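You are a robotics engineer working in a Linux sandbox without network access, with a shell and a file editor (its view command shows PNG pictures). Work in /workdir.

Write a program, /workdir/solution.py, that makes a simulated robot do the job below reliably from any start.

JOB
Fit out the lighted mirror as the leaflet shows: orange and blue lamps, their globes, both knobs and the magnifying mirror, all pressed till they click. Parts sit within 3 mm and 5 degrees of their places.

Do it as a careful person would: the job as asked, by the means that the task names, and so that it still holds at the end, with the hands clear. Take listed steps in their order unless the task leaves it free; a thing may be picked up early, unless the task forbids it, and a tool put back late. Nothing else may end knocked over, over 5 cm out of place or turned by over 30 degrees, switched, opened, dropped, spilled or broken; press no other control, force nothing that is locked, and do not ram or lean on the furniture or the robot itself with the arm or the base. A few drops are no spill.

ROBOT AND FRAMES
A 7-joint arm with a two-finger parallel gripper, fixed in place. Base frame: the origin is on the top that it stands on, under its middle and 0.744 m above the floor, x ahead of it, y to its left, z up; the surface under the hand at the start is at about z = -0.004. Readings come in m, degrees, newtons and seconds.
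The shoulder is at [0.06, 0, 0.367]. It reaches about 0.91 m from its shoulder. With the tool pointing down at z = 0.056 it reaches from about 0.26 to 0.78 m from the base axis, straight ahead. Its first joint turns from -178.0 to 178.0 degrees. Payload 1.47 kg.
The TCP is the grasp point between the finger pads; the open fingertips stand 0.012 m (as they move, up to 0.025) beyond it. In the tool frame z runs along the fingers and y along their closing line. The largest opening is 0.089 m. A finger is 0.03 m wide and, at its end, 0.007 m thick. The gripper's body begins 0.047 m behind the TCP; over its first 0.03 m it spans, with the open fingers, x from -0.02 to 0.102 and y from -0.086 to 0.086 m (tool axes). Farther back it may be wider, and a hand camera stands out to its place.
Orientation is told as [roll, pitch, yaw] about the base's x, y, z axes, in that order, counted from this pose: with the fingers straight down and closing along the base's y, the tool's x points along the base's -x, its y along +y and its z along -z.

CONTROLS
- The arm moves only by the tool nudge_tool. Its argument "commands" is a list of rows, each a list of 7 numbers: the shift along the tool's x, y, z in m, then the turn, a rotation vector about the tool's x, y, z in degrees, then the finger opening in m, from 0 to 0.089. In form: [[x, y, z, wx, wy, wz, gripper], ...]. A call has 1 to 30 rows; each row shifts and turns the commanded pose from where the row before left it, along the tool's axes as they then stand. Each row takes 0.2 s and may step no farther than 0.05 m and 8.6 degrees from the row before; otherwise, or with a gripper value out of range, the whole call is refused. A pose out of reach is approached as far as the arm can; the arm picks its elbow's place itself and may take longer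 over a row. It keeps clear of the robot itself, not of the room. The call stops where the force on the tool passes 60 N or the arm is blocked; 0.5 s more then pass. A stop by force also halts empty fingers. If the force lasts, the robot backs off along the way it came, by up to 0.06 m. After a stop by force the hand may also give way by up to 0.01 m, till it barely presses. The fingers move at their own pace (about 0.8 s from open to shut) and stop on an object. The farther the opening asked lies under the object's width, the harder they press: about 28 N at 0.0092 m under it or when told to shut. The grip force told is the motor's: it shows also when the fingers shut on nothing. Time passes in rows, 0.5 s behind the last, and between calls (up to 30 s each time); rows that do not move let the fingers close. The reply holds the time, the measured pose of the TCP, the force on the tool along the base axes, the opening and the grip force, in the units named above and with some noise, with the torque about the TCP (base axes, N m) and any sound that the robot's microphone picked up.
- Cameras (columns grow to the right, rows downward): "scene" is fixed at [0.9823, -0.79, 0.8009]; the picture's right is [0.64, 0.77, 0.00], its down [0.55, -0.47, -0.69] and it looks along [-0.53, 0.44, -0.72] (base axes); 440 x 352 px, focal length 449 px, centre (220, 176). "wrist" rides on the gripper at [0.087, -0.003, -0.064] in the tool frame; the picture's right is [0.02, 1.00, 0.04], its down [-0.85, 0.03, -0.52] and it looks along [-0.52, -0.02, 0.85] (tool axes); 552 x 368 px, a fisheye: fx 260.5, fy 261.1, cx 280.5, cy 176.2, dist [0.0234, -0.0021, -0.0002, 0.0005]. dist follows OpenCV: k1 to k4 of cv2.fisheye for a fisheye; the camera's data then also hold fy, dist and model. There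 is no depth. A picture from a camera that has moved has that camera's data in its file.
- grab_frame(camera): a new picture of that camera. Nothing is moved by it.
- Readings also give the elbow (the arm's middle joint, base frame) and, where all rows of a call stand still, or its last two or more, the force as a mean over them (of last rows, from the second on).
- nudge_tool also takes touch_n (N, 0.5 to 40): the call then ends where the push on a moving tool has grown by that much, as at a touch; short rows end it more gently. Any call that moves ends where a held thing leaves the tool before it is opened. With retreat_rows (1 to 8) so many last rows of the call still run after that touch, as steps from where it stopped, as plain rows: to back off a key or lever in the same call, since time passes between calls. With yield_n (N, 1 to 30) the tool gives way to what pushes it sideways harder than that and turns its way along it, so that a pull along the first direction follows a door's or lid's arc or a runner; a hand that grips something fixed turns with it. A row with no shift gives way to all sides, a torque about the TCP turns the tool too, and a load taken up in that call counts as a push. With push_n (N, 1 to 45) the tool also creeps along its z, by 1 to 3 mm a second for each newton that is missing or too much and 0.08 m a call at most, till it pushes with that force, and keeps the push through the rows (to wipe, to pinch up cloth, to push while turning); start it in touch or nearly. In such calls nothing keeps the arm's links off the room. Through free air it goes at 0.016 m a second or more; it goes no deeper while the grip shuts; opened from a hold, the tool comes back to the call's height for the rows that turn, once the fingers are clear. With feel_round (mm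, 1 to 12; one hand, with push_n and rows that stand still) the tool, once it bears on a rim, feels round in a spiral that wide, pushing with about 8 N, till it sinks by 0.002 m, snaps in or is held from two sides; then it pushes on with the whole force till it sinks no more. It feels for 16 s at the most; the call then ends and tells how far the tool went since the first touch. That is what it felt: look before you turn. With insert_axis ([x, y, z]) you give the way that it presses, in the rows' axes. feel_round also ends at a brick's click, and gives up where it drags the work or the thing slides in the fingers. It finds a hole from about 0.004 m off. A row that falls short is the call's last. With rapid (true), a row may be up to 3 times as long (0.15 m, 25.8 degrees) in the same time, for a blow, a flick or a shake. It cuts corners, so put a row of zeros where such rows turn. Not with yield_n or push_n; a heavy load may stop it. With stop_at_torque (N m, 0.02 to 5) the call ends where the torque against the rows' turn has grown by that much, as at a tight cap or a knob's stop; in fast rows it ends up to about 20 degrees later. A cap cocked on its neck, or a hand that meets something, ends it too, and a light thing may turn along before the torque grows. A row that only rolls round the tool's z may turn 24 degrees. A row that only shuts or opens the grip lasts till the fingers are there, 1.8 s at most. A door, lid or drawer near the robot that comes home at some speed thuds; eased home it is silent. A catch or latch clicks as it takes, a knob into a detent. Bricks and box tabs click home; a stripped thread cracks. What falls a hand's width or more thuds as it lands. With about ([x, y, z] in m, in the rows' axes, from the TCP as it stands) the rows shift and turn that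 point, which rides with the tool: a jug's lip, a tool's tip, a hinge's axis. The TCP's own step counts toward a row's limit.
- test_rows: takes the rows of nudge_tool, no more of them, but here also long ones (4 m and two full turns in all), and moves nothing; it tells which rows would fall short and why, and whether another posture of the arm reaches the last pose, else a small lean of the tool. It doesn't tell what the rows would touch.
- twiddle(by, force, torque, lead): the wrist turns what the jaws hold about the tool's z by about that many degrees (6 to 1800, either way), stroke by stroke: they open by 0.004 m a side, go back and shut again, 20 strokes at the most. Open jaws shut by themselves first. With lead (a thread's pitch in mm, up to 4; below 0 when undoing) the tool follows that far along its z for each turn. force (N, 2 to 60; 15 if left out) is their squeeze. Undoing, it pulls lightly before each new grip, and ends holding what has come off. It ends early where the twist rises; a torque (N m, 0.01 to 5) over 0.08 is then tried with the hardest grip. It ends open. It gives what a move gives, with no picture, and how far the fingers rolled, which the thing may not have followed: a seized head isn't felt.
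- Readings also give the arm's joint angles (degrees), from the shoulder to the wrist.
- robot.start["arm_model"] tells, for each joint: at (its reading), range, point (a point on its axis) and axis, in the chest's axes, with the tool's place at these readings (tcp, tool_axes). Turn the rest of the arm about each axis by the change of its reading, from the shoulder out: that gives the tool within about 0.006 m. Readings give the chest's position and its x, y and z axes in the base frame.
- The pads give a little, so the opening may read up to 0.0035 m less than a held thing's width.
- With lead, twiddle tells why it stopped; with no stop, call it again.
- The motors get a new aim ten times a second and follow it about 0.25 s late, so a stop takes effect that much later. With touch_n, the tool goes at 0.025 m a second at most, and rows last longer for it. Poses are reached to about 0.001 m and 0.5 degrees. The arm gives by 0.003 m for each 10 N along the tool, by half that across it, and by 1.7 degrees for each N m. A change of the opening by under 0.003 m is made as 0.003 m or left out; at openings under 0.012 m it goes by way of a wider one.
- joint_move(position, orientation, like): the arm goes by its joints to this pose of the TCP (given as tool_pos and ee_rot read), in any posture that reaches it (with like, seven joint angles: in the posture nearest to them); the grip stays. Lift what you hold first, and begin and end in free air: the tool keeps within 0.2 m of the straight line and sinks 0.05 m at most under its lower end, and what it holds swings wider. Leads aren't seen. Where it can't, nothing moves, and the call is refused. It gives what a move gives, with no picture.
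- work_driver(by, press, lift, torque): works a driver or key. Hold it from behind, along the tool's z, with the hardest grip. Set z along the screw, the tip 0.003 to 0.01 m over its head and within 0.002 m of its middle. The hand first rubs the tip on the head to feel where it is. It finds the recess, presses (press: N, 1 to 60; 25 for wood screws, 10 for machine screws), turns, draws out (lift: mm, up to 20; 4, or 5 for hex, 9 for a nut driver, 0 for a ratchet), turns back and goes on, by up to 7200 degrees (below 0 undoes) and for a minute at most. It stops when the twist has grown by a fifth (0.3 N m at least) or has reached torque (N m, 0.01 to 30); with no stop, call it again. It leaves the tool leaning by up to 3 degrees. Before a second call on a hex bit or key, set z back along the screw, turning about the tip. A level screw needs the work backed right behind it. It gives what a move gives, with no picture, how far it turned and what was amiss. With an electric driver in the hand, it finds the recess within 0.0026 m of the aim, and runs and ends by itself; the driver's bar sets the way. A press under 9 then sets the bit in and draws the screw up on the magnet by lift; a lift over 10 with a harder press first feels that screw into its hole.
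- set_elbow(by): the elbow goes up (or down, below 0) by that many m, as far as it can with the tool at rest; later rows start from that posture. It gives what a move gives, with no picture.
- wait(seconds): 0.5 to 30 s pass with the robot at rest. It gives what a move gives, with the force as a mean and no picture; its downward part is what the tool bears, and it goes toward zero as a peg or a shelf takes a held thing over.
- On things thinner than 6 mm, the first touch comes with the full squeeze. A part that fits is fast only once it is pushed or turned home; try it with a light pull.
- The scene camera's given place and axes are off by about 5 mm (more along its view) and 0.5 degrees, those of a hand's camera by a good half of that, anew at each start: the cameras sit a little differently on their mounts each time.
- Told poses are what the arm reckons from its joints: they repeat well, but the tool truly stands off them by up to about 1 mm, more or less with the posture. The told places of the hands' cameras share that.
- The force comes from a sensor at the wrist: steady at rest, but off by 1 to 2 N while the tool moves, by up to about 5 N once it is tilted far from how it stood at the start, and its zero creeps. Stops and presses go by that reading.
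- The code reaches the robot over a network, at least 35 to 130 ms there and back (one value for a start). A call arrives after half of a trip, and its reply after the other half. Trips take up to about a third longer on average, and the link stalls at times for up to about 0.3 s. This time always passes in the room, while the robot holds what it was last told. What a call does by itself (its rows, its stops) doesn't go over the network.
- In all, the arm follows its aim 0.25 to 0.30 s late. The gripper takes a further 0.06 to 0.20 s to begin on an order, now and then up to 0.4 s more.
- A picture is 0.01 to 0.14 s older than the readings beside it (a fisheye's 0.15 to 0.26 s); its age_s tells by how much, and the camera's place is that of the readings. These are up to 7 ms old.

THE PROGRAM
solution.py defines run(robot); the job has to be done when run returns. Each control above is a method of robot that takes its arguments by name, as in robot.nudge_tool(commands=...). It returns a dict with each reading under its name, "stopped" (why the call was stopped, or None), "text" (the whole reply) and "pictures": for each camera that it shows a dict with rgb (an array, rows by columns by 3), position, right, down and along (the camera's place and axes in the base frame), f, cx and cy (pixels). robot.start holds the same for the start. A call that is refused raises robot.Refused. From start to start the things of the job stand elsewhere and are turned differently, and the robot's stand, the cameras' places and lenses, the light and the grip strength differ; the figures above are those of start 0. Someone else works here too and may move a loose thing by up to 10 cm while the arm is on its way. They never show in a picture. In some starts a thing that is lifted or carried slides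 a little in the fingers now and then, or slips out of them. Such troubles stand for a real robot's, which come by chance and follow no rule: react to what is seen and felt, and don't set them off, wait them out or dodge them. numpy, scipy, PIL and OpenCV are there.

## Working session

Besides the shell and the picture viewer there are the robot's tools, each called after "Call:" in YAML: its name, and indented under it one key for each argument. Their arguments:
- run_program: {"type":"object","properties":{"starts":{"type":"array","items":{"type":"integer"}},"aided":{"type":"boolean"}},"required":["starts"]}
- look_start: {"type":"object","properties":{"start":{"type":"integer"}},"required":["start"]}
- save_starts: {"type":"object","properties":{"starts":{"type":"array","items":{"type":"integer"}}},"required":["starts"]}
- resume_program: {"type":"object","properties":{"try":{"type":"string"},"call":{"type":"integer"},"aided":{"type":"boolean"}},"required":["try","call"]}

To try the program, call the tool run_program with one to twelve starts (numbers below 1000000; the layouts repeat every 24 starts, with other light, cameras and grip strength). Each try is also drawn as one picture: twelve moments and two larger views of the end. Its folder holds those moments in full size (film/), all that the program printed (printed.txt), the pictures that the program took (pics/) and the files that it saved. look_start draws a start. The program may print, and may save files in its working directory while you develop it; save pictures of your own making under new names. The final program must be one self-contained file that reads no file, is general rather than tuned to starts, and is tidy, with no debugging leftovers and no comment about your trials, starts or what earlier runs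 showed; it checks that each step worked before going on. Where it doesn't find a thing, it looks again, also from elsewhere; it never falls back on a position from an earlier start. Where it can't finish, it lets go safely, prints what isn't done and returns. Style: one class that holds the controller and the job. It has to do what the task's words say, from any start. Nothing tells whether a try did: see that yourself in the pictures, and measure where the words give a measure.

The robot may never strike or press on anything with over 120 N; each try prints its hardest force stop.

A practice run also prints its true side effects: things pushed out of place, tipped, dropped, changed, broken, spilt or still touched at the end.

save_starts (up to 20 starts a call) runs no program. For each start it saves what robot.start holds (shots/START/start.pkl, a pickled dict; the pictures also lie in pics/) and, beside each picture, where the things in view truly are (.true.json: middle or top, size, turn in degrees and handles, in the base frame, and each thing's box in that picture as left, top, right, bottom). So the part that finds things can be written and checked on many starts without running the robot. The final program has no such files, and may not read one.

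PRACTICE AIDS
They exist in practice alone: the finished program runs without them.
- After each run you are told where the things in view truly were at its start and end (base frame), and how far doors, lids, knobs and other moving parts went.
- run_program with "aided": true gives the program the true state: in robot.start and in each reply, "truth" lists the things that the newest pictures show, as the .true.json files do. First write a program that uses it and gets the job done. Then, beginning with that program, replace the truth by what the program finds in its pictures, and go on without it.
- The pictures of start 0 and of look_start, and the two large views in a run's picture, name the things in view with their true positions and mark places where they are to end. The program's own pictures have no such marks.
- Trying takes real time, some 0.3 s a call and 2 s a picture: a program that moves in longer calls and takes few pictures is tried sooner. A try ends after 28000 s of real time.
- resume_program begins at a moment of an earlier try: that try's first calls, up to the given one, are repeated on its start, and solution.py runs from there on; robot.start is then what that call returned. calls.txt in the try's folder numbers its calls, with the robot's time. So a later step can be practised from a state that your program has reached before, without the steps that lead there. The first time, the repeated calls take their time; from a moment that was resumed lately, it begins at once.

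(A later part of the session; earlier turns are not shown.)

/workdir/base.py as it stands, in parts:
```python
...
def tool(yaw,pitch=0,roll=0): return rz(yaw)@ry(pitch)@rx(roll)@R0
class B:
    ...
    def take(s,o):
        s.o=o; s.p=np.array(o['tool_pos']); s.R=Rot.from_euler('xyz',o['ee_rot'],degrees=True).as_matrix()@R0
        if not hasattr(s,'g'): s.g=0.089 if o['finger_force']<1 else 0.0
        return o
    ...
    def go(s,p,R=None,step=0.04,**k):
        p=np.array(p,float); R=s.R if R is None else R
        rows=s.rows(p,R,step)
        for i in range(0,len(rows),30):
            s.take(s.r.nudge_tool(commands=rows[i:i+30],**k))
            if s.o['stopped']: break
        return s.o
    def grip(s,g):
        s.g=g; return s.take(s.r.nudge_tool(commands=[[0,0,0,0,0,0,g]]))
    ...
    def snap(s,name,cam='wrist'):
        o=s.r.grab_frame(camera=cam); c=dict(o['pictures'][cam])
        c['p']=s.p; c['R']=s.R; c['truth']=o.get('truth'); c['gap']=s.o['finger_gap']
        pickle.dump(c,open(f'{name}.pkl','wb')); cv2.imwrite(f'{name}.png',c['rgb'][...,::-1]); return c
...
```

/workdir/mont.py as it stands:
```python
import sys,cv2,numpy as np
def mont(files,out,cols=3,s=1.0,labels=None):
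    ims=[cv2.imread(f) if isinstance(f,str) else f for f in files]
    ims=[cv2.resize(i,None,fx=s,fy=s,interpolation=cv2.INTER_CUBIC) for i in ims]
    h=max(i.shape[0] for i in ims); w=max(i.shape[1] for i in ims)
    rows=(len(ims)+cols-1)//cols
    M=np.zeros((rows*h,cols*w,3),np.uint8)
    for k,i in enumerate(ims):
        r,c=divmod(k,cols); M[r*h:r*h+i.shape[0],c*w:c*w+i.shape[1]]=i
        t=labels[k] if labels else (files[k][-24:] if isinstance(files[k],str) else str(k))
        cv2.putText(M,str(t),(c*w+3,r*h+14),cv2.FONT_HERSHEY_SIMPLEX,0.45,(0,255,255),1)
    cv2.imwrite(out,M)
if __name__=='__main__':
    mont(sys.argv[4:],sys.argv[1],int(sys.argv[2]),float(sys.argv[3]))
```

```bash
cd /workdir && ls && cat base.py kin.py && cat vis.py
```

```text
base.py
cal.pkl
fitlib.py
gv.py
kin.py
mont.py
pics
runs
shots
solution.py
start0
t1.py
t2.py
t3.py
up.py
v
vis.py
import time, pickle
import numpy as np, cv2
from scipy.spatial.transform import Rotation as Rot
R0=np.diag([-1.,1.,-1.])
def rv(v): return Rot.from_rotvec(np.asarray(v,float)).as_matrix()
def rz(a): return rv([0,0,np.radians(a)])
def ry(a): return rv([0,np.radians(a),0])
def rx(a): return rv([np.radians(a),0,0])
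def tool(yaw,pitch=0,roll=0): return rz(yaw)@ry(pitch)@rx(roll)@R0
class B:
    def __init__(s,robot):
        s.r=robot; s.take(robot.start); s.n=0
    def take(s,o):
        s.o=o; s.p=np.array(o['tool_pos']); s.R=Rot.from_euler('xyz',o['ee_rot'],degrees=True).as_matrix()@R0
        if not hasattr(s,'g'): s.g=0.089 if o['finger_force']<1 else 0.0
        return o
    def log(s,tag=''):
        o=s.o
        print(tag,'t',o['clock'],o['tool_pos'],o['ee_rot'],'F',o['ft_force'],'T',o.get('torque'),'gap',o['finger_gap'],o['finger_force'],'q',o['joint angles'],o['stopped'],{k:o[k] for k in o if k not in ('clock','tool_pos','ee_rot','ft_force','torque','finger_gap','finger_force','joint angles','stopped','text','pictures','elbow','chest position','chest axes','truth','arm_model')})
    def rows(s,p,R,step=0.04,turn=8.0):
        w=Rot.from_matrix(s.R.T@R).as_rotvec()
        n=int(max(1,np.ceil(np.linalg.norm(p-s.p)/step),np.ceil(np.degrees(np.linalg.norm(w))/turn)))
        out=[];Rc=s.R
        for i in range(n):
            out.append([*(Rc.T@(p-s.p)/n),*np.degrees(w/n),s.g]); Rc=Rc@rv(w/n)
        return [[float(x) for x in r] for r in out]
    def go(s,p,R=None,step=0.04,**k):
        p=np.array(p,float); R=s.R if R is None else R
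        rows=s.rows(p,R,step)
        for i in range(0,len(rows),30):
            s.take(s.r.nudge_tool(commands=rows[i:i+30],**k))
            if s.o['stopped']: break
        return s.o
    def grip(s,g):
        s.g=g; return s.take(s.r.nudge_tool(commands=[[0,0,0,0,0,0,g]]))
    def jm(s,p,R,like=None):
        e=Rot.from_matrix(R@R0).as_euler('xyz',degrees=True)
        k={} if like is None else {'like':[float(x) for x in like]}
        return s.take(s.r.joint_move(position=[float(x) for x in p],orientation=[float(x) for x in e],**k))
    def snap(s,name,cam='wrist'):
        o=s.r.grab_frame(camera=cam); c=dict(o['pictures'][cam])
        c['p']=s.p; c['R']=s.R; c['truth']=o.get('truth'); c['gap']=s.o['finger_gap']
        pickle.dump(c,open(f'{name}.pkl','wb')); cv2.imwrite(f'{name}.png',c['rgb'][...,::-1]); return c
    def view(s,target,R,dist):
        cam=np.array([.087,-.003,-.064]); ax=np.array([-.52,-.02,.85])
        return np.array(target)-R@(cam+ax*dist)
import numpy as np
from scipy.spatial.transform import Rotation as Rot
def rv(v): return Rot.from_rotvec(np.asarray(v,float)).as_matrix()
class Kin:
    def __init__(s,st):
        m=st['arm_model']; C=np.array(st['chest axes']).T; c=np.array(st['chest position'])
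        s.q0=np.radians(m['at']); s.lim=np.radians(m['range'])
        s.P=np.array(m['point'])@C.T+c; A=np.array(m['axis'])@C.T; s.A=A/np.linalg.norm(A,axis=1)[:,None]
        s.t=C@m['tcp']+c; s.T=C@np.array(m['tool_axes']).T
        s.K=np.array([np.cross(np.eye(3),a) for a in s.A]); s.K2=s.K@s.K
    def fk(s,q):
        d=q-s.q0; Rs=np.eye(3)+np.sin(d)[:,None,None]*s.K+(1-np.cos(d))[:,None,None]*s.K2
        R=np.eye(3); t=np.zeros(3); P=[];A=[]
        for i in range(7):
            P.append(R@s.P[i]+t); A.append(R@s.A[i])
            R=R@Rs[i]; t=P[-1]-R@s.P[i]
        return R@s.t+t,R@s.T,np.array(P),np.array(A)
    def ik(s,p,R,q,lock3=True):
        q=q.copy()
        for it in range(60):
            t,T,P,A=s.fk(q)
            e=np.r_[p-t,0.3*Rot.from_matrix(R@T.T).as_rotvec()]
            if np.linalg.norm(e)<1e-4: return q
            J=np.r_[np.cross(A,t-P).T,0.3*A.T]
            if lock3: J[:,2]=0
            dq=J.T@np.linalg.solve(J@J.T+1e-4*np.eye(6),e)
            q+=dq*min(1,.4/np.abs(dq).max())
        return None
    def solve(s,p,R):
        az=np.arctan2(p[1],p[0]-.06); yaw=np.arctan2(-R[0,1],R[1,1])
        q=s.ik(np.array(p),R,np.array([az,0,0,1.3,0,1.2,(az-yaw)%(2*np.pi)-np.pi]))
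        return None if q is None else np.degrees((q+np.pi)%(2*np.pi)-np.pi)
import pickle,numpy as np,cv2,os
from types import SimpleNamespace as NS
from scipy.spatial.transform import Rotation as Rot
from mont import mont
def load(f):
    c=pickle.load(open(f,'rb'))
    return NS(rgb=c['rgb'],pos=np.array(c['position']),axes=Rot.from_matrix(np.array([c['right'],c['down'],c['along']]).T).as_matrix(),f=np.array([c['f'],c['fy']]),c=np.array([c['cx'],c['cy']])-.5,dist=c['dist'],p=c['p'],R=c['R'],truth=c.get('truth'),raw=c)
def project(s,P):
    d=(P-s.pos)@s.axes; r=np.hypot(d[...,0],d[...,1])+1e-12; t=np.arctan2(r,d[...,2])
    t=t*np.polyval([*s.dist[::-1],1],t*t)
    return s.c+s.f*d[...,:2]*(t/r)[...,None]
def sample(im,uv,inter=cv2.INTER_LINEAR): return cv2.remap(im,uv.astype('f4'),None,inter)
def zoom(s,P,half=.035,n=140):
    P=np.array(P); z=P-s.pos; z/=np.linalg.norm(z); x=np.cross(s.axes[:,1],z); x/=np.linalg.norm(x); y=np.cross(z,x)
    g=np.linspace(-half,half,n); A,B=np.meshgrid(g,g)
    return sample(s.rgb[...,::-1].copy(),project(s,P+A[...,None]*x+B[...,None]*y),cv2.INTER_CUBIC)
```

```bash
cd /workdir && cat fitlib.py && cat t1.py && sed -n '/^class X/,$p' solution.py | head -220; wc solution.py
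```

```text
from vis import *
UP=np.array([0,0,1.])
def unit(v): return v/(np.linalg.norm(v,axis=-1,keepdims=True)+1e-12)
def rv(v): return Rot.from_rotvec(np.asarray(v,float)).as_matrix()
def rz(a): return rv([0,0,np.radians(a)])
TINT=dict(brass=(.5,.5,-1),bore=(-.5,-.5,1),orange=(1,0,-1),blue=(-1,0,1),red=(1,-.5,-.5),dark=(-.2,-.2,-.2),any=(0,0,0))
def outline(*edges):
    rows=[]
    for kind,s,r,side,tint in edges:
        if kind=='wall':
            rows+=[(1,h,r,a,side,*TINT[tint]) for h in np.linspace(*s,max(2,int((s[1]-s[0])/1.7))) for a in (-np.pi/2,np.pi/2)]
        else:
            n=int(np.clip(3*r,12,36))
            rows+=[(2*(kind=='ball'),s,r,a,side,*TINT[tint]) for a in (np.arange(n)+.5)*2*np.pi/n]
    t=np.array(rows,'f4')
    return NS(wall=t[:,0]==1,ball=t[:,0]==2,s=t[:,1:2]/1000,r=t[:,2:3]/1000,cos=np.cos(t[:,3:4]),sin=np.sin(t[:,3:4]),side=t[:,4],tint=t[:,5:])
def edge_points(sh,m,o,a,scale):
    v=unit(sh.pos-o)[:,None]; a=a[:,None]
    e2=unit(np.cross(a,v)); e1=np.cross(e2,a)
    rad=m.cos*np.where(m.ball[:,None],np.cross(e2,v),e1)+m.sin*e2
    P=o[:,None]+scale*(m.s*a+m.r*rad)
    v=unit(sh.pos-P); va=(v*a).sum(-1); vr=(v*rad).sum(-1)
    rim=~(m.wall|m.ball); cap=va*m.side>0
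    seen=~rim|cap|(vr>0)
    N=rad*va[...,None]-a*vr[...,None]
    N=N*np.where(np.abs(m.side)==2,np.sign(va),-np.sign(vr)*m.side)[...,None]
    N=np.where(rim[:,None],unit(N),rad)
    return P,N,seen
def contrast(sh,m,o,a,scale,px):
    P,N,seen=edge_points(sh,m,o,a,scale)
    N=N*(px/sh.f[0]*np.linalg.norm(sh.pos-o,axis=1))[:,None,None]
    ui,uo=project(sh,P-N),project(sh,P+N)
    if not hasattr(sh,'im'):
        sh.im=cv2.GaussianBlur(sh.rgb.astype('f4'),(0,0),.7)+8
        sh.ok=np.ones(sh.rgb.shape[:2],'f4'); sh.ok[225:,60:240]=0; sh.ok[225:,330:500]=0
    i,u=sample(sh.im,ui),sample(sh.im,uo); d=(i-u)/(i+u+1)
    c=(d*m.tint).sum(-1)+.2*np.linalg.norm(d,axis=-1)
    return np.arcsinh(c/.04),seen*sample(sh.ok,ui)*sample(sh.ok,uo)
def score(shots,m,o,a,scale,px=1.3):
    S=W=0
    for sh in shots:
        c,w=contrast(sh,m,o,a,scale,px); S=S+(c*w).sum(1); W=W+w.sum(1)
    return S/(W+3)
def fit(shots,m,o,a,scale,shift,turn=0,n=80,iters=14):
    rng=np.random.default_rng(0); x=np.r_[o,a]
    shift=np.asarray(shift); L=np.zeros((6,6)); L[:3,:3]=shift if shift.ndim==2 else np.eye(3)*shift; L[3:,3:]=turn*(np.eye(3)-np.outer(a,a))
    cov=L@L.T
    for it in range(iters):
        X=rng.multivariate_normal(x,cov,n); X[0]=x
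        s=score(shots,m,X[:,:3],unit(X[:,3:]),scale,max(1.3,3*.8**it))
        E=X[np.argsort(-s)[:n//8]]; D=E-x; cov=.3*cov+.7*D.T@D/len(D); x=E.mean(0)
    return x[:3],unit(x[3:]),s.max()
def draw(sh,m,o,a,scale,half=45,k=4):
    P,N,seen=edge_points(sh,m,o[None],a[None],scale); uv=project(sh,P[0]); un=project(sh,P[0]+N[0]*.001)
    c=(uv.max(0)+uv.min(0))/2; M=np.array([[k,0,k*(half-c[0])],[0,k,k*(half-c[1])]])
    im=cv2.warpAffine(sh.rgb[...,::-1].copy(),M,(int(2*half*k),)*2,flags=cv2.INTER_CUBIC)
    for p,q in zip(uv[seen[0]],un[seen[0]]):
        p=(M@[*p,1]).round().astype(int).tolist(); q=(M@[*q,1]).round().astype(int).tolist(); cv2.line(im,p,q,(0,255,0),1); cv2.circle(im,p,1,(0,0,255),-1)
    return im
def corrected(sh,x):
    s=NS(**vars(sh)); s.pos=sh.pos+sh.R@x[:3]; s.axes=sh.axes@rv(x[3:6]); return s
from fitlib import *
from scipy.optimize import least_squares
import sys,time
np.set_printoptions(precision=2,suppress=True,linewidth=170)
SOCK=outline(('rim',-10.5,15.8,2,'brass'),('rim',0,10.3,2,'dark'),('rim',0,5.5,2,'dark'))
G=np.array([(-106,-57),(-106,10),(-106,77),(-35.5,77),(35.5,77),(106,77),(106,10),(106,-57)])/1000
cal={}
for st in (0,1,3,5,8,9,12,13,15,18,22,23):
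    fr=pickle.load(open(f'runs/008_start{st}/start.pkl','rb'))['truth'][0]; sc=fr['size'][0]/.27
    shots=[load(f'runs/008_start{st}/{n}.pkl') for n in ('c0','c1','c2','c3','s00','s10','s11','s12','s20','o')]
    C=np.array([*fr['centre'][:2],fr['foot_top_z'][1]]); F=rz(fr['yaw'])
    P0=C+np.c_[G+[0,.012],np.zeros(8)]@F.T*sc
    P0=np.array([fit(shots[:1],SOCK,p,UP,sc,[.005,.005,0])[0] for p in P0])
    obs=[]
    for i,sh in enumerate(shots):
        for j,p in enumerate(P0):
            o,_,s=fit([sh],SOCK,p,UP,sc,[.004,.004,0])
            if contrast(sh,SOCK,o[None],UP[None],sc,1.3)[1].mean()>.95 and s>.6: obs.append((i,j,project(sh,o),s))
    def res(x):
        cs=[corrected(s,x) for s in shots]; P=x[6:].reshape(8,3)
        return np.concatenate([project(cs[i],P[j])-uv for i,j,uv,s in obs])
    r=least_squares(res,np.r_[np.zeros(6),P0.ravel()],loss='soft_l1',f_scale=.5,x_scale=.001)
    P=r.x[6:].reshape(8,3); cal[st]=(r.x[:6],P)
    d=P[5:].mean(0)-P[:3].mean(0); yaw=np.degrees(np.arctan2(d[1],d[0])); Q=(P-C)@rz(yaw)*1000/sc
    print(st,len(obs),'rms %.2f'%r.fun.std(),'s %.2f'%min(o[3] for o in obs),r.x[:3]*1000,np.degrees(r.x[3:6]),'yaw %.1f'%(yaw-fr['yaw']),'mean',Q.mean(0),'w',Q[5:,0].mean()-Q[:3,0].mean(),'h',Q[[2,5],1].mean()-Q[[0,7],1].mean())
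    if st<2: print((Q-Q.mean(0)).T)
pickle.dump(cal,open('cal.pkl','wb'))
 115  379 6761 solution.py
```

```bash
cd /workdir && sed -n 72,115p solution.py; cat runs/012_start0/printed.txt | cut -c1-230 | tail -50
```

```text
    def snap(s,name,cam='wrist'):
        o=s.r.grab_frame(camera=cam); c=dict(o['pictures'][cam])
        c['p']=s.p; c['R']=s.R; c['truth']=o.get('truth'); c['gap']=s.o['finger_gap']
        pickle.dump(c,open(f'{name}.pkl','wb')); cv2.imwrite(f'{name}.png',c['rgb'][...,::-1]); return c
    def view(s,target,R,dist):
        cam=np.array([.087,-.003,-.064]); ax=np.array([-.52,-.02,.85])
        return np.array(target)-R@(cam+ax*dist)
def run(robot):
    b=B(robot); k=Kin(robot.start); UP=np.array([0,0,1.]); ref=[np.zeros(3),np.zeros(3)]
    KN=('clock','tool_pos','ee_rot','ft_force','torque','finger_gap','finger_force','joint angles','elbow','joints allow','chest','mean')
    def L(t=''): print(t,b.o['clock'],((b.p+b.R@ref[0]-ref[1])*1000).round(1),b.o['ft_force'],b.o['finger_gap'],b.o['finger_force'],[l[:230] for l in b.o['text'].split('\n') if not l.startswith(KN) and 'as much as was asked' not in l])
    def jm(p,R,q=None,d=0):
        q=k.solve(p,R) if q is None else q
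        try: b.jm(p,R,q)
        except robot.Refused as e:
            print('refused',b.o['joint angles'],q.round())
            if d>2:
                print(robot.test_rows(commands=b.rows(p,R))['text']); b.go(p,R); return
            qm=(q+b.o['joint angles'])/2; jm(*k.fk(np.radians(qm))[:2],qm,d+1); jm(p,R,q,d+1)
    def pick(p,R,g):
        jm(p+.1*UP,R); b.grip(g); b.go(p+.01*UP,R); b.go(p,R,step=.003,touch_n=4); b.grip(0); L('grip'); b.go(b.p+.1*UP)
    def probe(T,R,offs,lift,name):
        ref[1]=T; p=T-R@ref[0]; jm(p+.06*UP,R); ex=np.cross(R[:,1],UP); b.go(p+(lift+.004)*UP,R); b.snap(name)
        b.go(p-.003*UP,R,step=.001,touch_n=3); L('touch')
        def step(d,n=1): b.take(robot.nudge_tool(commands=[[*map(float,b.R.T@UP*d),0,0,0,0]]*n+[[0]*7]*2))
        for i in range(14):
            step(-.0015); L('step')
            if b.o['ft_force'][2]>30: break
        b.snap(name+'2')
        for i in range(9):
            step(.002); L('pull')
            if b.o['ft_force'][2]<-4: break
        b.grip(b.o['finger_gap']+.012); L('open'); b.go(b.p+.07*UP)
    R=tool(238,50); a=np.array([np.cos(np.radians(238)),np.sin(np.radians(238)),0]); c=np.array([.419,.011,.0112])
    p=c+.0105*a-.0067*UP-R@[-.015,0,.025]; ref[0]=R.T@(c-.0177*a-p); pick(p,R,.03)
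    probe(np.array([.5191,-.1665,.031]),tool(90,-40),[(3,0),(-3,0),(2,0),(-2,0),(0,2),(0,-2),(1,0),(-1,0),(0,1),(0,-1)],.01,'lamp')
    R=tool(180,0); c=np.array([.4833,-.4865,.004]); p=c+[0,0,.023+.012]; ref[0]=R.T@(c-p); pick(p,R,.055)
    jm(np.array([.5191,-.1665,.16]),R)
    probe(np.array([.5191,-.1665,.032]),R,[(3,0),(-3,0),(2,0),(-2,0),(1,0),(-1,0)],.009,'globe')
    c=np.array([.5123,.1003,-.004]); p=c+[0,0,.028]; ref[0]=R.T@(c-p); pick(p,R,.04)
    probe(np.array([.5819,-.2862,.031]),R,[(3,0),(-3,0),(2,0),(-2,0),(1,0),(-1,0)],.01,'knob')
    c=np.array([.3664,-.1106,.004]); p=c+[0,0,.032]; ref[0]=R.T@(c-p); pick(p,tool(97),.06)
    probe(np.array([.5765,-.2082,.031]),R,[(3,0),(-3,0),(2,0),(-2,0),(1,0),(-1,0)],.01,'mag')
    b.snap('end')
grip 108.5 [ -6.5 266.7 -35.5] [-0.1, -0.3, 0.5] 0.0232 27.9 []
touch 116.8 [-0.2 -0.4  8.8] [0.2, 0.3, 1.1] 0.0232 27.4 []
step 118.0 [-0.1 -0.6  8.8] [1.0, 2.0, 3.1] 0.0232 28.5 []
step 119.3 [ 0.2 -0.8  8.7] [-0.1, 3.0, 6.2] 0.0232 28.3 []
step 120.5 [ 0.2 -0.8  8.7] [0.0, 2.7, 7.5] 0.0232 28.0 []
step 121.8 [ 0.3 -0.8  8.6] [-1.9, 3.9, 11.3] 0.0232 28.1 []
step 123.1 [ 0.3 -0.8  8.6] [-3.1, 4.3, 13.2] 0.0232 27.5 []
step 124.3 [ 0.3 -0.8  8.6] [-5.0, 5.5, 16.9] 0.0232 27.8 []
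step 125.6 [ 0.5 -1.   8.5] [-5.5, 5.9, 18.4] 0.0232 27.7 []
step 126.9 [ 0.8 -1.1  8.4] [-6.6, 6.5, 20.3] 0.0232 27.8 []
step 128.1 [ 1.1 -1.1  8.2] [-7.1, 6.2, 22.8] 0.0232 28.6 []
step 129.4 [ 1.4 -1.2  8. ] [-7.7, 6.6, 24.6] 0.0232 27.9 []
step 130.7 [ 1.5 -1.3  7.9] [-9.2, 7.6, 27.2] 0.0232 29.0 []
step 132.0 [ 1.8 -1.5  7.9] [-9.7, 7.5, 29.9] 0.0232 27.6 []
step 133.2 [ 2.  -1.6  7.8] [-10.5, 8.1, 31.6] 0.0232 27.6 []
pull 134.7 [ 2.1 -1.7  7.8] [-8.8, 7.1, 28.0] 0.0232 27.7 []
pull 135.9 [ 2.2 -1.8  7.7] [-6.7, 6.0, 24.1] 0.0232 27.7 []
pull 137.2 [ 2.4 -1.8  7.7] [-4.8, 4.8, 20.3] 0.0232 27.6 []
pull 138.6 [ 1.5 -1.4 -0.3] [3.5, -0.1, 2.9] 0.0232 27.8 []
pull 139.8 [ 1.4 -1.4 -0.2] [5.4, -0.9, -0.8] 0.0232 27.6 []
pull 141.1 [ 0.6 -1.1  1.6] [5.0, -0.6, -1.0] 0.0232 27.9 []
pull 142.3 [ 0.2 -1.3  3.3] [3.8, 0.2, -0.9] 0.0232 27.9 []
pull 143.6 [ 0.1 -1.4  5.3] [2.8, -0.3, -0.7] 0.0232 28.1 []
pull 144.9 [-0.1 -1.2  7. ] [3.3, -0.2, -0.6] 0.0232 27.6 []
open 146.3 [-1.1 -1.   7.7] [0.0, 0.1, 0.5] 0.0348 0.1 []
grip 155.8 [-215.5  175.9  -26.3] [0.2, 0.0, 0.4] 0.046 27.8 []
touch 163.4 [-0.7 -0.8  9.1] [-0.3, -0.6, 1.0] 0.046 27.6 []
step 164.7 [-0.5 -0.7  9.3] [-2.4, -0.8, 3.7] 0.046 27.5 []
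step 166.0 [-0.9 -0.5  5.6] [-1.6, -2.4, -0.3] 0.046 27.3 []
step 167.2 [-0.9 -0.8  4.7] [-1.9, -2.2, 0.2] 0.046 27.6 []
step 168.5 [-0.8 -0.8  3.7] [-1.7, -2.2, 0.2] 0.046 27.5 []
step 169.8 [-0.9 -0.6  1.9] [-1.7, -2.3, 0.6] 0.046 27.3 []
step 171.0 [-0.8 -0.5  0.5] [-1.5, -2.1, 0.2] 0.046 27.4 []
step 172.3 [-0.8 -0.5  0.2] [-3.5, -1.2, 3.9] 0.046 27.1 []
step 173.6 [-0.8 -0.6  0.2] [-4.9, -0.7, 6.2] 0.046 28.5 []
step 174.8 [-0.7 -0.6  0.1] [-6.0, -0.5, 8.4] 0.046 27.7 []
step 176.1 [-0.7 -1.   0. ] [-7.8, 0.2, 12.2] 0.046 28.1 []
   HEARD snap 177.4
step 177.4 [-0.8 -0.9 -0.9] [-9.1, 0.7, 13.6] 0.046 28.6 ['heard: snap']
step 178.7 [-0.7 -1.  -0.9] [-10.6, 1.3, 17.2] 0.046 27.8 []
step 179.9 [-0.5 -1.  -0.9] [-11.6, 1.8, 19.1] 0.046 27.5 []
step 181.2 [-0.4 -1.  -0.9] [-13.8, 2.7, 23.5] 0.046 28.1 []
pull 182.6 [-0.3 -1.2 -0.8] [-11.7, 1.9, 19.3] 0.046 27.9 []
pull 183.9 [-0.2 -1.2 -0.8] [-7.6, 0.0, 14.1] 0.046 27.6 []
pull 185.2 [-0.1 -1.1 -0.8] [-5.4, -0.9, 9.7] 0.046 27.2 []
pull 186.5 [-0.1 -1.1 -0.7] [-3.4, -1.9, 5.7] 0.046 27.8 []
pull 187.8 [-0.1 -1.1 -0.7] [-1.2, -2.7, 1.6] 0.046 27.6 []
pull 189.1 [ 0.  -1.  -0.7] [1.0, -3.5, -2.6] 0.046 27.9 []
pull 190.3 [-0.9  0.4 -0.8] [0.6, -3.1, -5.1] 0.046 27.7 []
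open 192.0 [-0.8  0.4 -0.8] [0.1, -0.5, 0.0] 0.0575 0.1 []
```

View /workdir/start0/pics/000_scene.png

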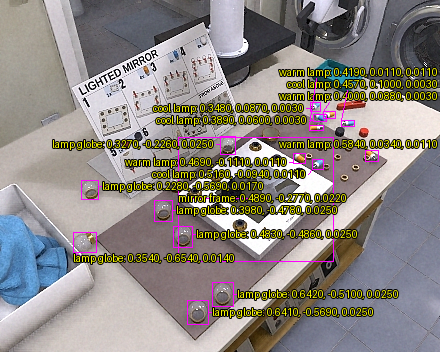

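View /workdir/runs/008_start0/o.png

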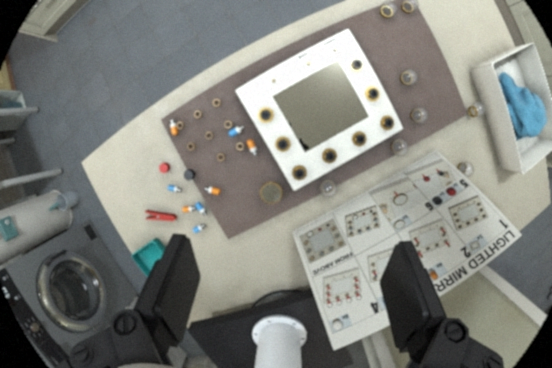

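```bash
cd /workdir && cat runs/012_start0/printed.txt | cut -c1-200 | head -62; cat runs/012_start0/calls.txt | cut -c1-110 | head -50
```

```text
grip 12.1 [428.1  26.1  11.7] [-1.3, 0.2, 2.0] 0.014 28.1 []
refused [-5.7, 8.7, -18.6, 154.3, 84.1, 52.0, -157.6] [-36.  39.   0.  99.  33.  71.  35.]
touch 23.3 [ 0.6 -0.5  4.7] [-0.3, 0.3, 2.2] 0.014 28.0 []
step 24.6 [ 0.5 -0.6  3.6] [1.6, -0.8, 2.1] 0.014 28.6 []
step 25.9 [ 0.3 -0.   1.3] [0.3, 0.0, 2.2] 0.014 28.2 []
step 27.1 [ 0.5 -0.5  0.5] [-0.5, -0.1, 2.6] 0.014 27.9 []
step 28.4 [ 0.6 -0.5 -0.4] [-0.7, 0.1, 4.8] 0.014 27.9 []
step 29.7 [ 0.6 -0.4 -0.5] [-0.5, -0.2, 6.8] 0.014 28.3 []
step 30.9 [ 0.9 -0.7 -0.6] [-2.3, 1.2, 11.2] 0.014 27.7 []
step 32.2 [ 0.9 -0.7 -0.7] [-3.2, 0.6, 13.6] 0.014 28.0 []
step 33.5 [ 1.  -0.7 -0.7] [-4.2, 0.9, 15.8] 0.014 27.8 []
   HEARD snap 34.7
step 34.7 [ 0.9 -0.5 -1.6] [-4.9, 1.8, 17.9] 0.014 28.4 ['heard: snap']
step 36.0 [ 1.  -0.5 -1.6] [-6.4, 1.4, 20.6] 0.014 27.9 []
step 37.2 [ 1.1 -0.5 -1.6] [-7.4, 2.7, 25.0] 0.014 27.8 []
step 38.5 [ 1.2 -0.5 -1.6] [-8.4, 3.2, 27.6] 0.014 27.9 []
step 39.8 [ 1.1 -0.6 -2.4] [-9.3, 3.5, 30.8] 0.014 27.9 []
pull 41.2 [ 1.1 -0.7 -2.5] [-7.6, 3.1, 25.6] 0.014 27.9 []
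pull 42.5 [ 1.2 -0.7 -2.6] [-5.4, 2.4, 20.8] 0.014 27.7 []
pull 43.7 [ 1.2 -0.7 -2.6] [-3.4, 1.9, 16.1] 0.014 27.7 []
pull 45.0 [ 1.1 -0.8 -2.7] [-1.4, 1.3, 11.6] 0.014 28.2 []
pull 46.3 [ 1.1 -0.8 -2.6] [-0.1, 0.9, 7.3] 0.014 28.4 []
pull 47.5 [ 1.1 -0.9 -2.5] [1.7, -0.9, 2.3] 0.014 27.7 []
pull 48.9 [ 0.2 -0.6 -2.7] [1.8, -0.7, -1.7] 0.0135 27.6 []
pull 50.1 [-0.8 -0.4 -1.1] [-2.1, -0.9, -5.4] 0.0135 27.3 []
open 51.8 [-0.5 -0.5 -0.9] [-0.8, 0.0, 2.4] 0.0255 0.1 []
grip 61.5 [ -36.4 -320.1  -27.6] [0.0, -0.3, 0.4] 0.0367 27.6 []
touch 72.4 [-0.1 -0.1 -1.5] [0.1, 0.3, 0.5] 0.0367 27.4 []
step 73.7 [-0.1 -0.1 -1.5] [-0.9, 0.5, 3.0] 0.0367 27.8 []
step 75.0 [ 0.  -0.1 -1.5] [-3.3, 1.6, 8.1] 0.0367 28.0 []
step 76.3 [ 0.   0.  -1.5] [-4.5, 1.4, 10.7] 0.0367 27.2 []
step 77.5 [ 0.1 -0.  -1.5] [-6.2, 2.6, 14.4] 0.0367 28.0 []
step 78.8 [ 0.2 -0.  -1.6] [-7.3, 3.0, 16.9] 0.0367 28.0 []
step 80.1 [ 0.5 -0.1 -1.6] [-9.4, 3.6, 21.2] 0.0367 27.5 []
step 81.4 [ 0.3 -0.1 -1.6] [-10.5, 3.9, 23.5] 0.0367 27.8 []
step 82.7 [ 1.6  0.1 -4.4] [-7.6, 3.3, 21.5] 0.0355 24.5 []
step 84.0 [ 1.8  0.1 -4.5] [-7.4, 4.4, 22.4] 0.0355 24.1 []
step 85.2 [ 1.9  0.  -4.5] [-8.3, 3.3, 25.3] 0.0355 24.4 []
step 86.5 [ 2.  -0.  -4.6] [-9.5, 4.0, 28.2] 0.0355 24.5 []
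step 87.8 [ 2.2 -0.  -4.6] [-11.7, 4.7, 32.7] 0.0355 24.5 []
pull 89.2 [ 2.4 -0.  -4.6] [-9.7, 3.6, 28.1] 0.0355 24.5 []
pull 90.5 [ 2.5 -0.  -4.6] [-7.9, 2.9, 23.8] 0.0355 24.5 []
pull 91.8 [ 2.6 -0.  -4.7] [-5.3, 2.2, 18.6] 0.0355 24.3 []
pull 93.1 [ 2.6 -0.1 -4.7] [-1.3, 2.8, 13.5] 0.0355 24.0 []
pull 94.4 [ 2.7 -0.2 -4.6] [-1.0, 1.0, 9.2] 0.0355 24.0 []
pull 95.6 [ 2.5 -0.1 -4.6] [0.8, 0.1, 5.2] 0.0355 24.2 []
pull 96.9 [ 1.5 -0.2 -4.5] [3.0, 0.0, 1.9] 0.0355 23.8 []
pull 98.2 [ 1.4  0.4 -3.6] [3.5, 0.1, -0.3] 0.0355 24.2 []
pull 99.4 [ 0.8  0.6 -2. ] [2.3, 0.5, -0.1] 0.0355 24.1 []
open 100.5 [-0.2 -0.4 -1.8] [-0.2, -0.3, 0.5] 0.0473 0.1 []
grip 108.5 [ -6.5 266.7 -35.5] [-0.1, -0.3, 0.5] 0.0232 27.9 []
touch 116.8 [-0.2 -0.4  8.8] [0.2, 0.3, 1.1] 0.0232 27.4 []
step 118.0 [-0.1 -0.6  8.8] [1.0, 2.0, 3.1] 0.0232 28.5 []
step 119.3 [ 0.2 -0.8  8.7] [-0.1, 3.0, 6.2] 0.0232 28.3 []
step 120.5 [ 0.2 -0.8  8.7] [0.0, 2.7, 7.5] 0.0232 28.0 []
step 121.8 [ 0.3 -0.8  8.6] [-1.9, 3.9, 11.3] 0.0232 28.1 []
step 123.1 [ 0.3 -0.8  8.6] [-3.1, 4.3, 13.2] 0.0232 27.5 []
step 124.3 [ 0.3 -0.8  8.6] [-5.0, 5.5, 16.9] 0.0232 27.8 []
step 125.6 [ 0.5 -1.   8.5] [-5.5, 5.9, 18.4] 0.0232 27.7 []
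step 126.9 [ 0.8 -1.1  8.4] [-6.6, 6.5, 20.3] 0.0232 27.8 []
step 128.1 [ 1.1 -1.1  8.2] [-7.1, 6.2, 22.8] 0.0232 28.6 []
step 129.4 [ 1.4 -1.2  8. ] [-7.7, 6.6, 24.6] 0.0232 27.9 []
1 6.4 s joint_move
2 8.1 s nudge_tool
3 9.3 s nudge_tool
4 10.8 s nudge_tool
5 12.1 s nudge_tool
6 13.3 s nudge_tool
7 16.2 s joint_move
8 19.0 s joint_move
9 20.2 s nudge_tool
10 20.3 s grab_frame
11 23.3 s nudge_tool
12 24.6 s nudge_tool
13 25.9 s nudge_tool
14 27.1 s nudge_tool
15 28.4 s nudge_tool
16 29.7 s nudge_tool
17 30.9 s nudge_tool
18 32.2 s nudge_tool
19 33.5 s nudge_tool
20 34.7 s nudge_tool
21 36.0 s nudge_tool
22 37.2 s nudge_tool
23 38.5 s nudge_tool
24 39.8 s nudge_tool
25 39.9 s grab_frame
26 41.2 s nudge_tool
27 42.5 s nudge_tool
28 43.7 s nudge_tool
29 45.0 s nudge_tool
30 46.3 s nudge_tool
31 47.5 s nudge_tool
32 48.9 s nudge_tool
33 50.1 s nudge_tool
34 51.8 s nudge_tool
35 52.9 s nudge_tool
36 55.4 s joint_move
37 56.7 s nudge_tool
38 58.0 s nudge_tool
39 59.4 s nudge_tool
40 61.5 s nudge_tool
41 62.9 s nudge_tool
42 65.4 s joint_move
43 67.2 s joint_move
44 68.2 s nudge_tool
45 68.4 s grab_frame
46 72.4 s nudge_tool
47 73.7 s nudge_tool
48 75.0 s nudge_tool
49 76.3 s nudge_tool
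50 77.5 s nudge_tool
```

```bash
cd /workdir && python3 mont.py v/a.png 2 1.3 runs/012_start0/lamp.png runs/012_start0/globe.png runs/012_start0/globe2.png runs/012_start0/knob.png; cat mont.py up.py
```

```text
import sys,cv2,numpy as np
def mont(files,out,cols=3,s=1.0,labels=None):
    ims=[cv2.imread(f) if isinstance(f,str) else f for f in files]
    ims=[cv2.resize(i,None,fx=s,fy=s,interpolation=cv2.INTER_CUBIC) for i in ims]
    h=max(i.shape[0] for i in ims); w=max(i.shape[1] for i in ims)
    rows=(len(ims)+cols-1)//cols
    M=np.zeros((rows*h,cols*w,3),np.uint8)
    for k,i in enumerate(ims):
        r,c=divmod(k,cols); M[r*h:r*h+i.shape[0],c*w:c*w+i.shape[1]]=i
        t=labels[k] if labels else (files[k][-24:] if isinstance(files[k],str) else str(k))
        cv2.putText(M,str(t),(c*w+3,r*h+14),cv2.FONT_HERSHEY_SIMPLEX,0.45,(0,255,255),1)
    cv2.imwrite(out,M)
if __name__=='__main__':
    mont(sys.argv[4:],sys.argv[1],int(sys.argv[2]),float(sys.argv[3]))
import sys,cv2
f=sys.argv[1]; s=float(sys.argv[2]); im=cv2.imread(f)
if len(sys.argv)>4:
    x0,y0,x1,y1=map(int,sys.argv[4:8]); im=im[y0:y1,x0:x1]
cv2.imwrite(sys.argv[3],cv2.resize(im,None,fx=s,fy=s,interpolation=cv2.INTER_CUBIC))
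```

View /workdir/v/a.png

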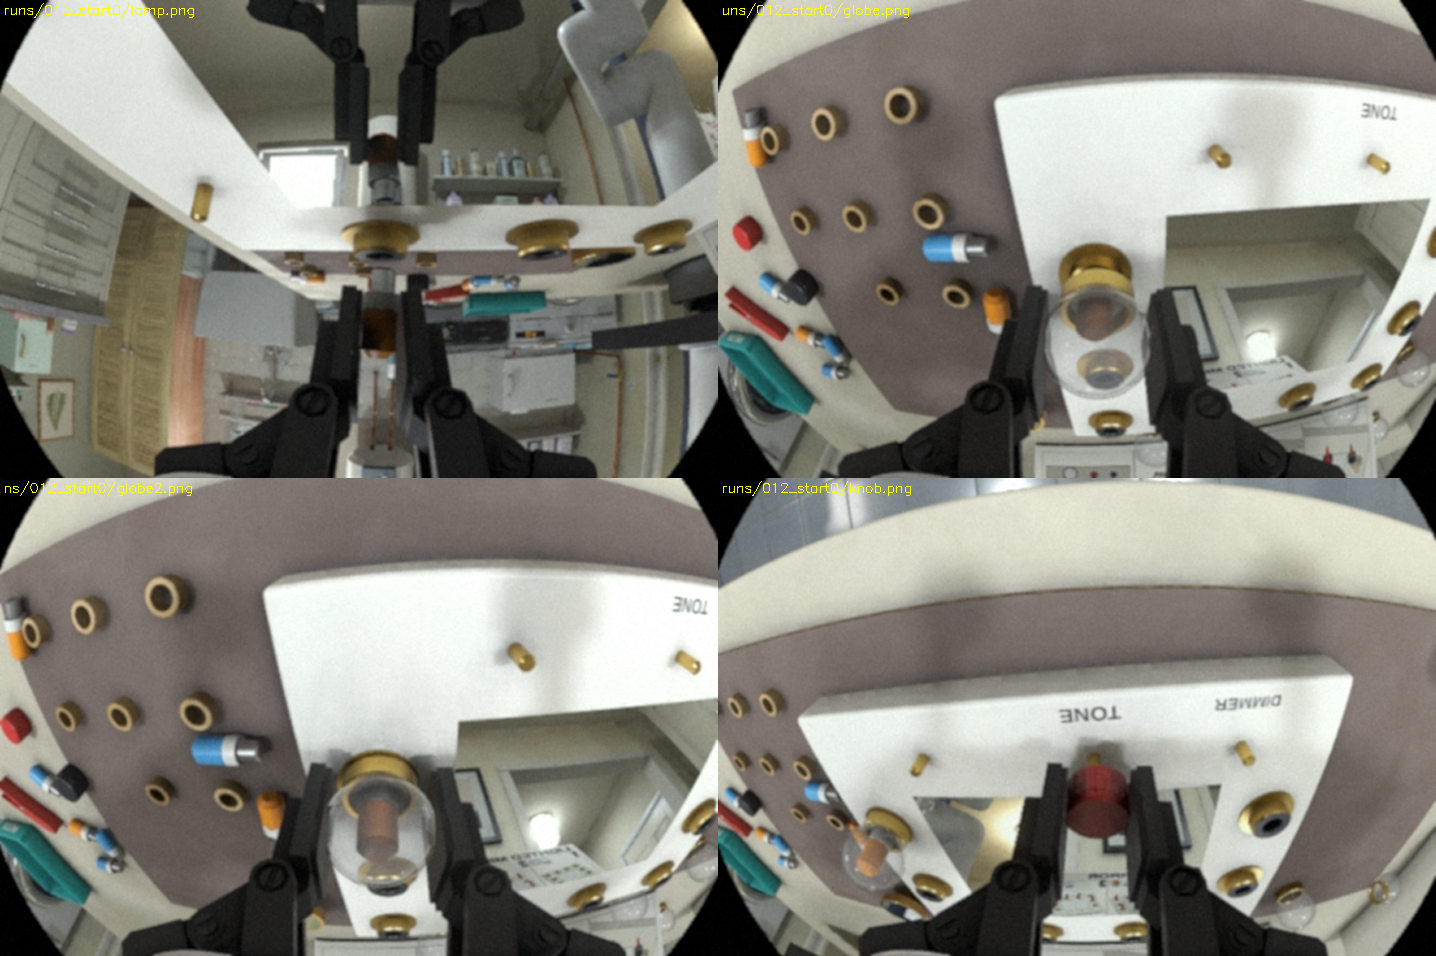

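```bash
cd /workdir && tail -3 runs/012_start0/calls.txt; cp solution.py exp012.py; cat kin.py base.py > solution.py; cat >> solution.py <<'EOF'
def run(robot):
    b=B(robot); UP=np.array([0,0,1.])
    KN=('clock','tool_pos','ee_rot','ft_force','torque','finger_gap','finger_force','joint angles','elbow','joints allow','chest','mean')
    def L(t=''): print(t,b.o['clock'],(b.p*1000).round(1),b.o['ft_force'],b.o['finger_gap'],[l[:230] for l in b.o['text'].split('\n') if not l.startswith(KN) and 'as much as was asked' not in l])
    print(list(robot.start.keys()))
    R=tool(180,0)
    b.go(b.p+.05*UP,R); b.grip(0)
    def step(d,n=1): b.take(robot.nudge_tool(commands=[[*map(float,b.R.T@d),0,0,0,0]]*n+[[0]*7]*2))
    for name,T in (('globe',[.5191,-.1665,.0973]),('knob',[.5825,-.2865,.070])):
        T=np.array(T); rad=np.array([T[0],T[1],0]); rad/=np.linalg.norm(rad)
        b.go(T+.05*UP,R); b.snap(name); b.go(T+.012*UP,R); b.go(T-.01*UP,R,step=.001,touch_n=3); L('touch')
        for i in range(16):
            step(-.0015*UP+.0003*rad*-1); L('step')
            if b.o['ft_force'][2]>46 or b.o.get('heard'): break
        b.go(T+.05*UP,R); b.snap(name+'2')
EOF
```

```text
138 192.0 s nudge_tool
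139 193.1 s nudge_tool
140 193.2 s grab_frame
```

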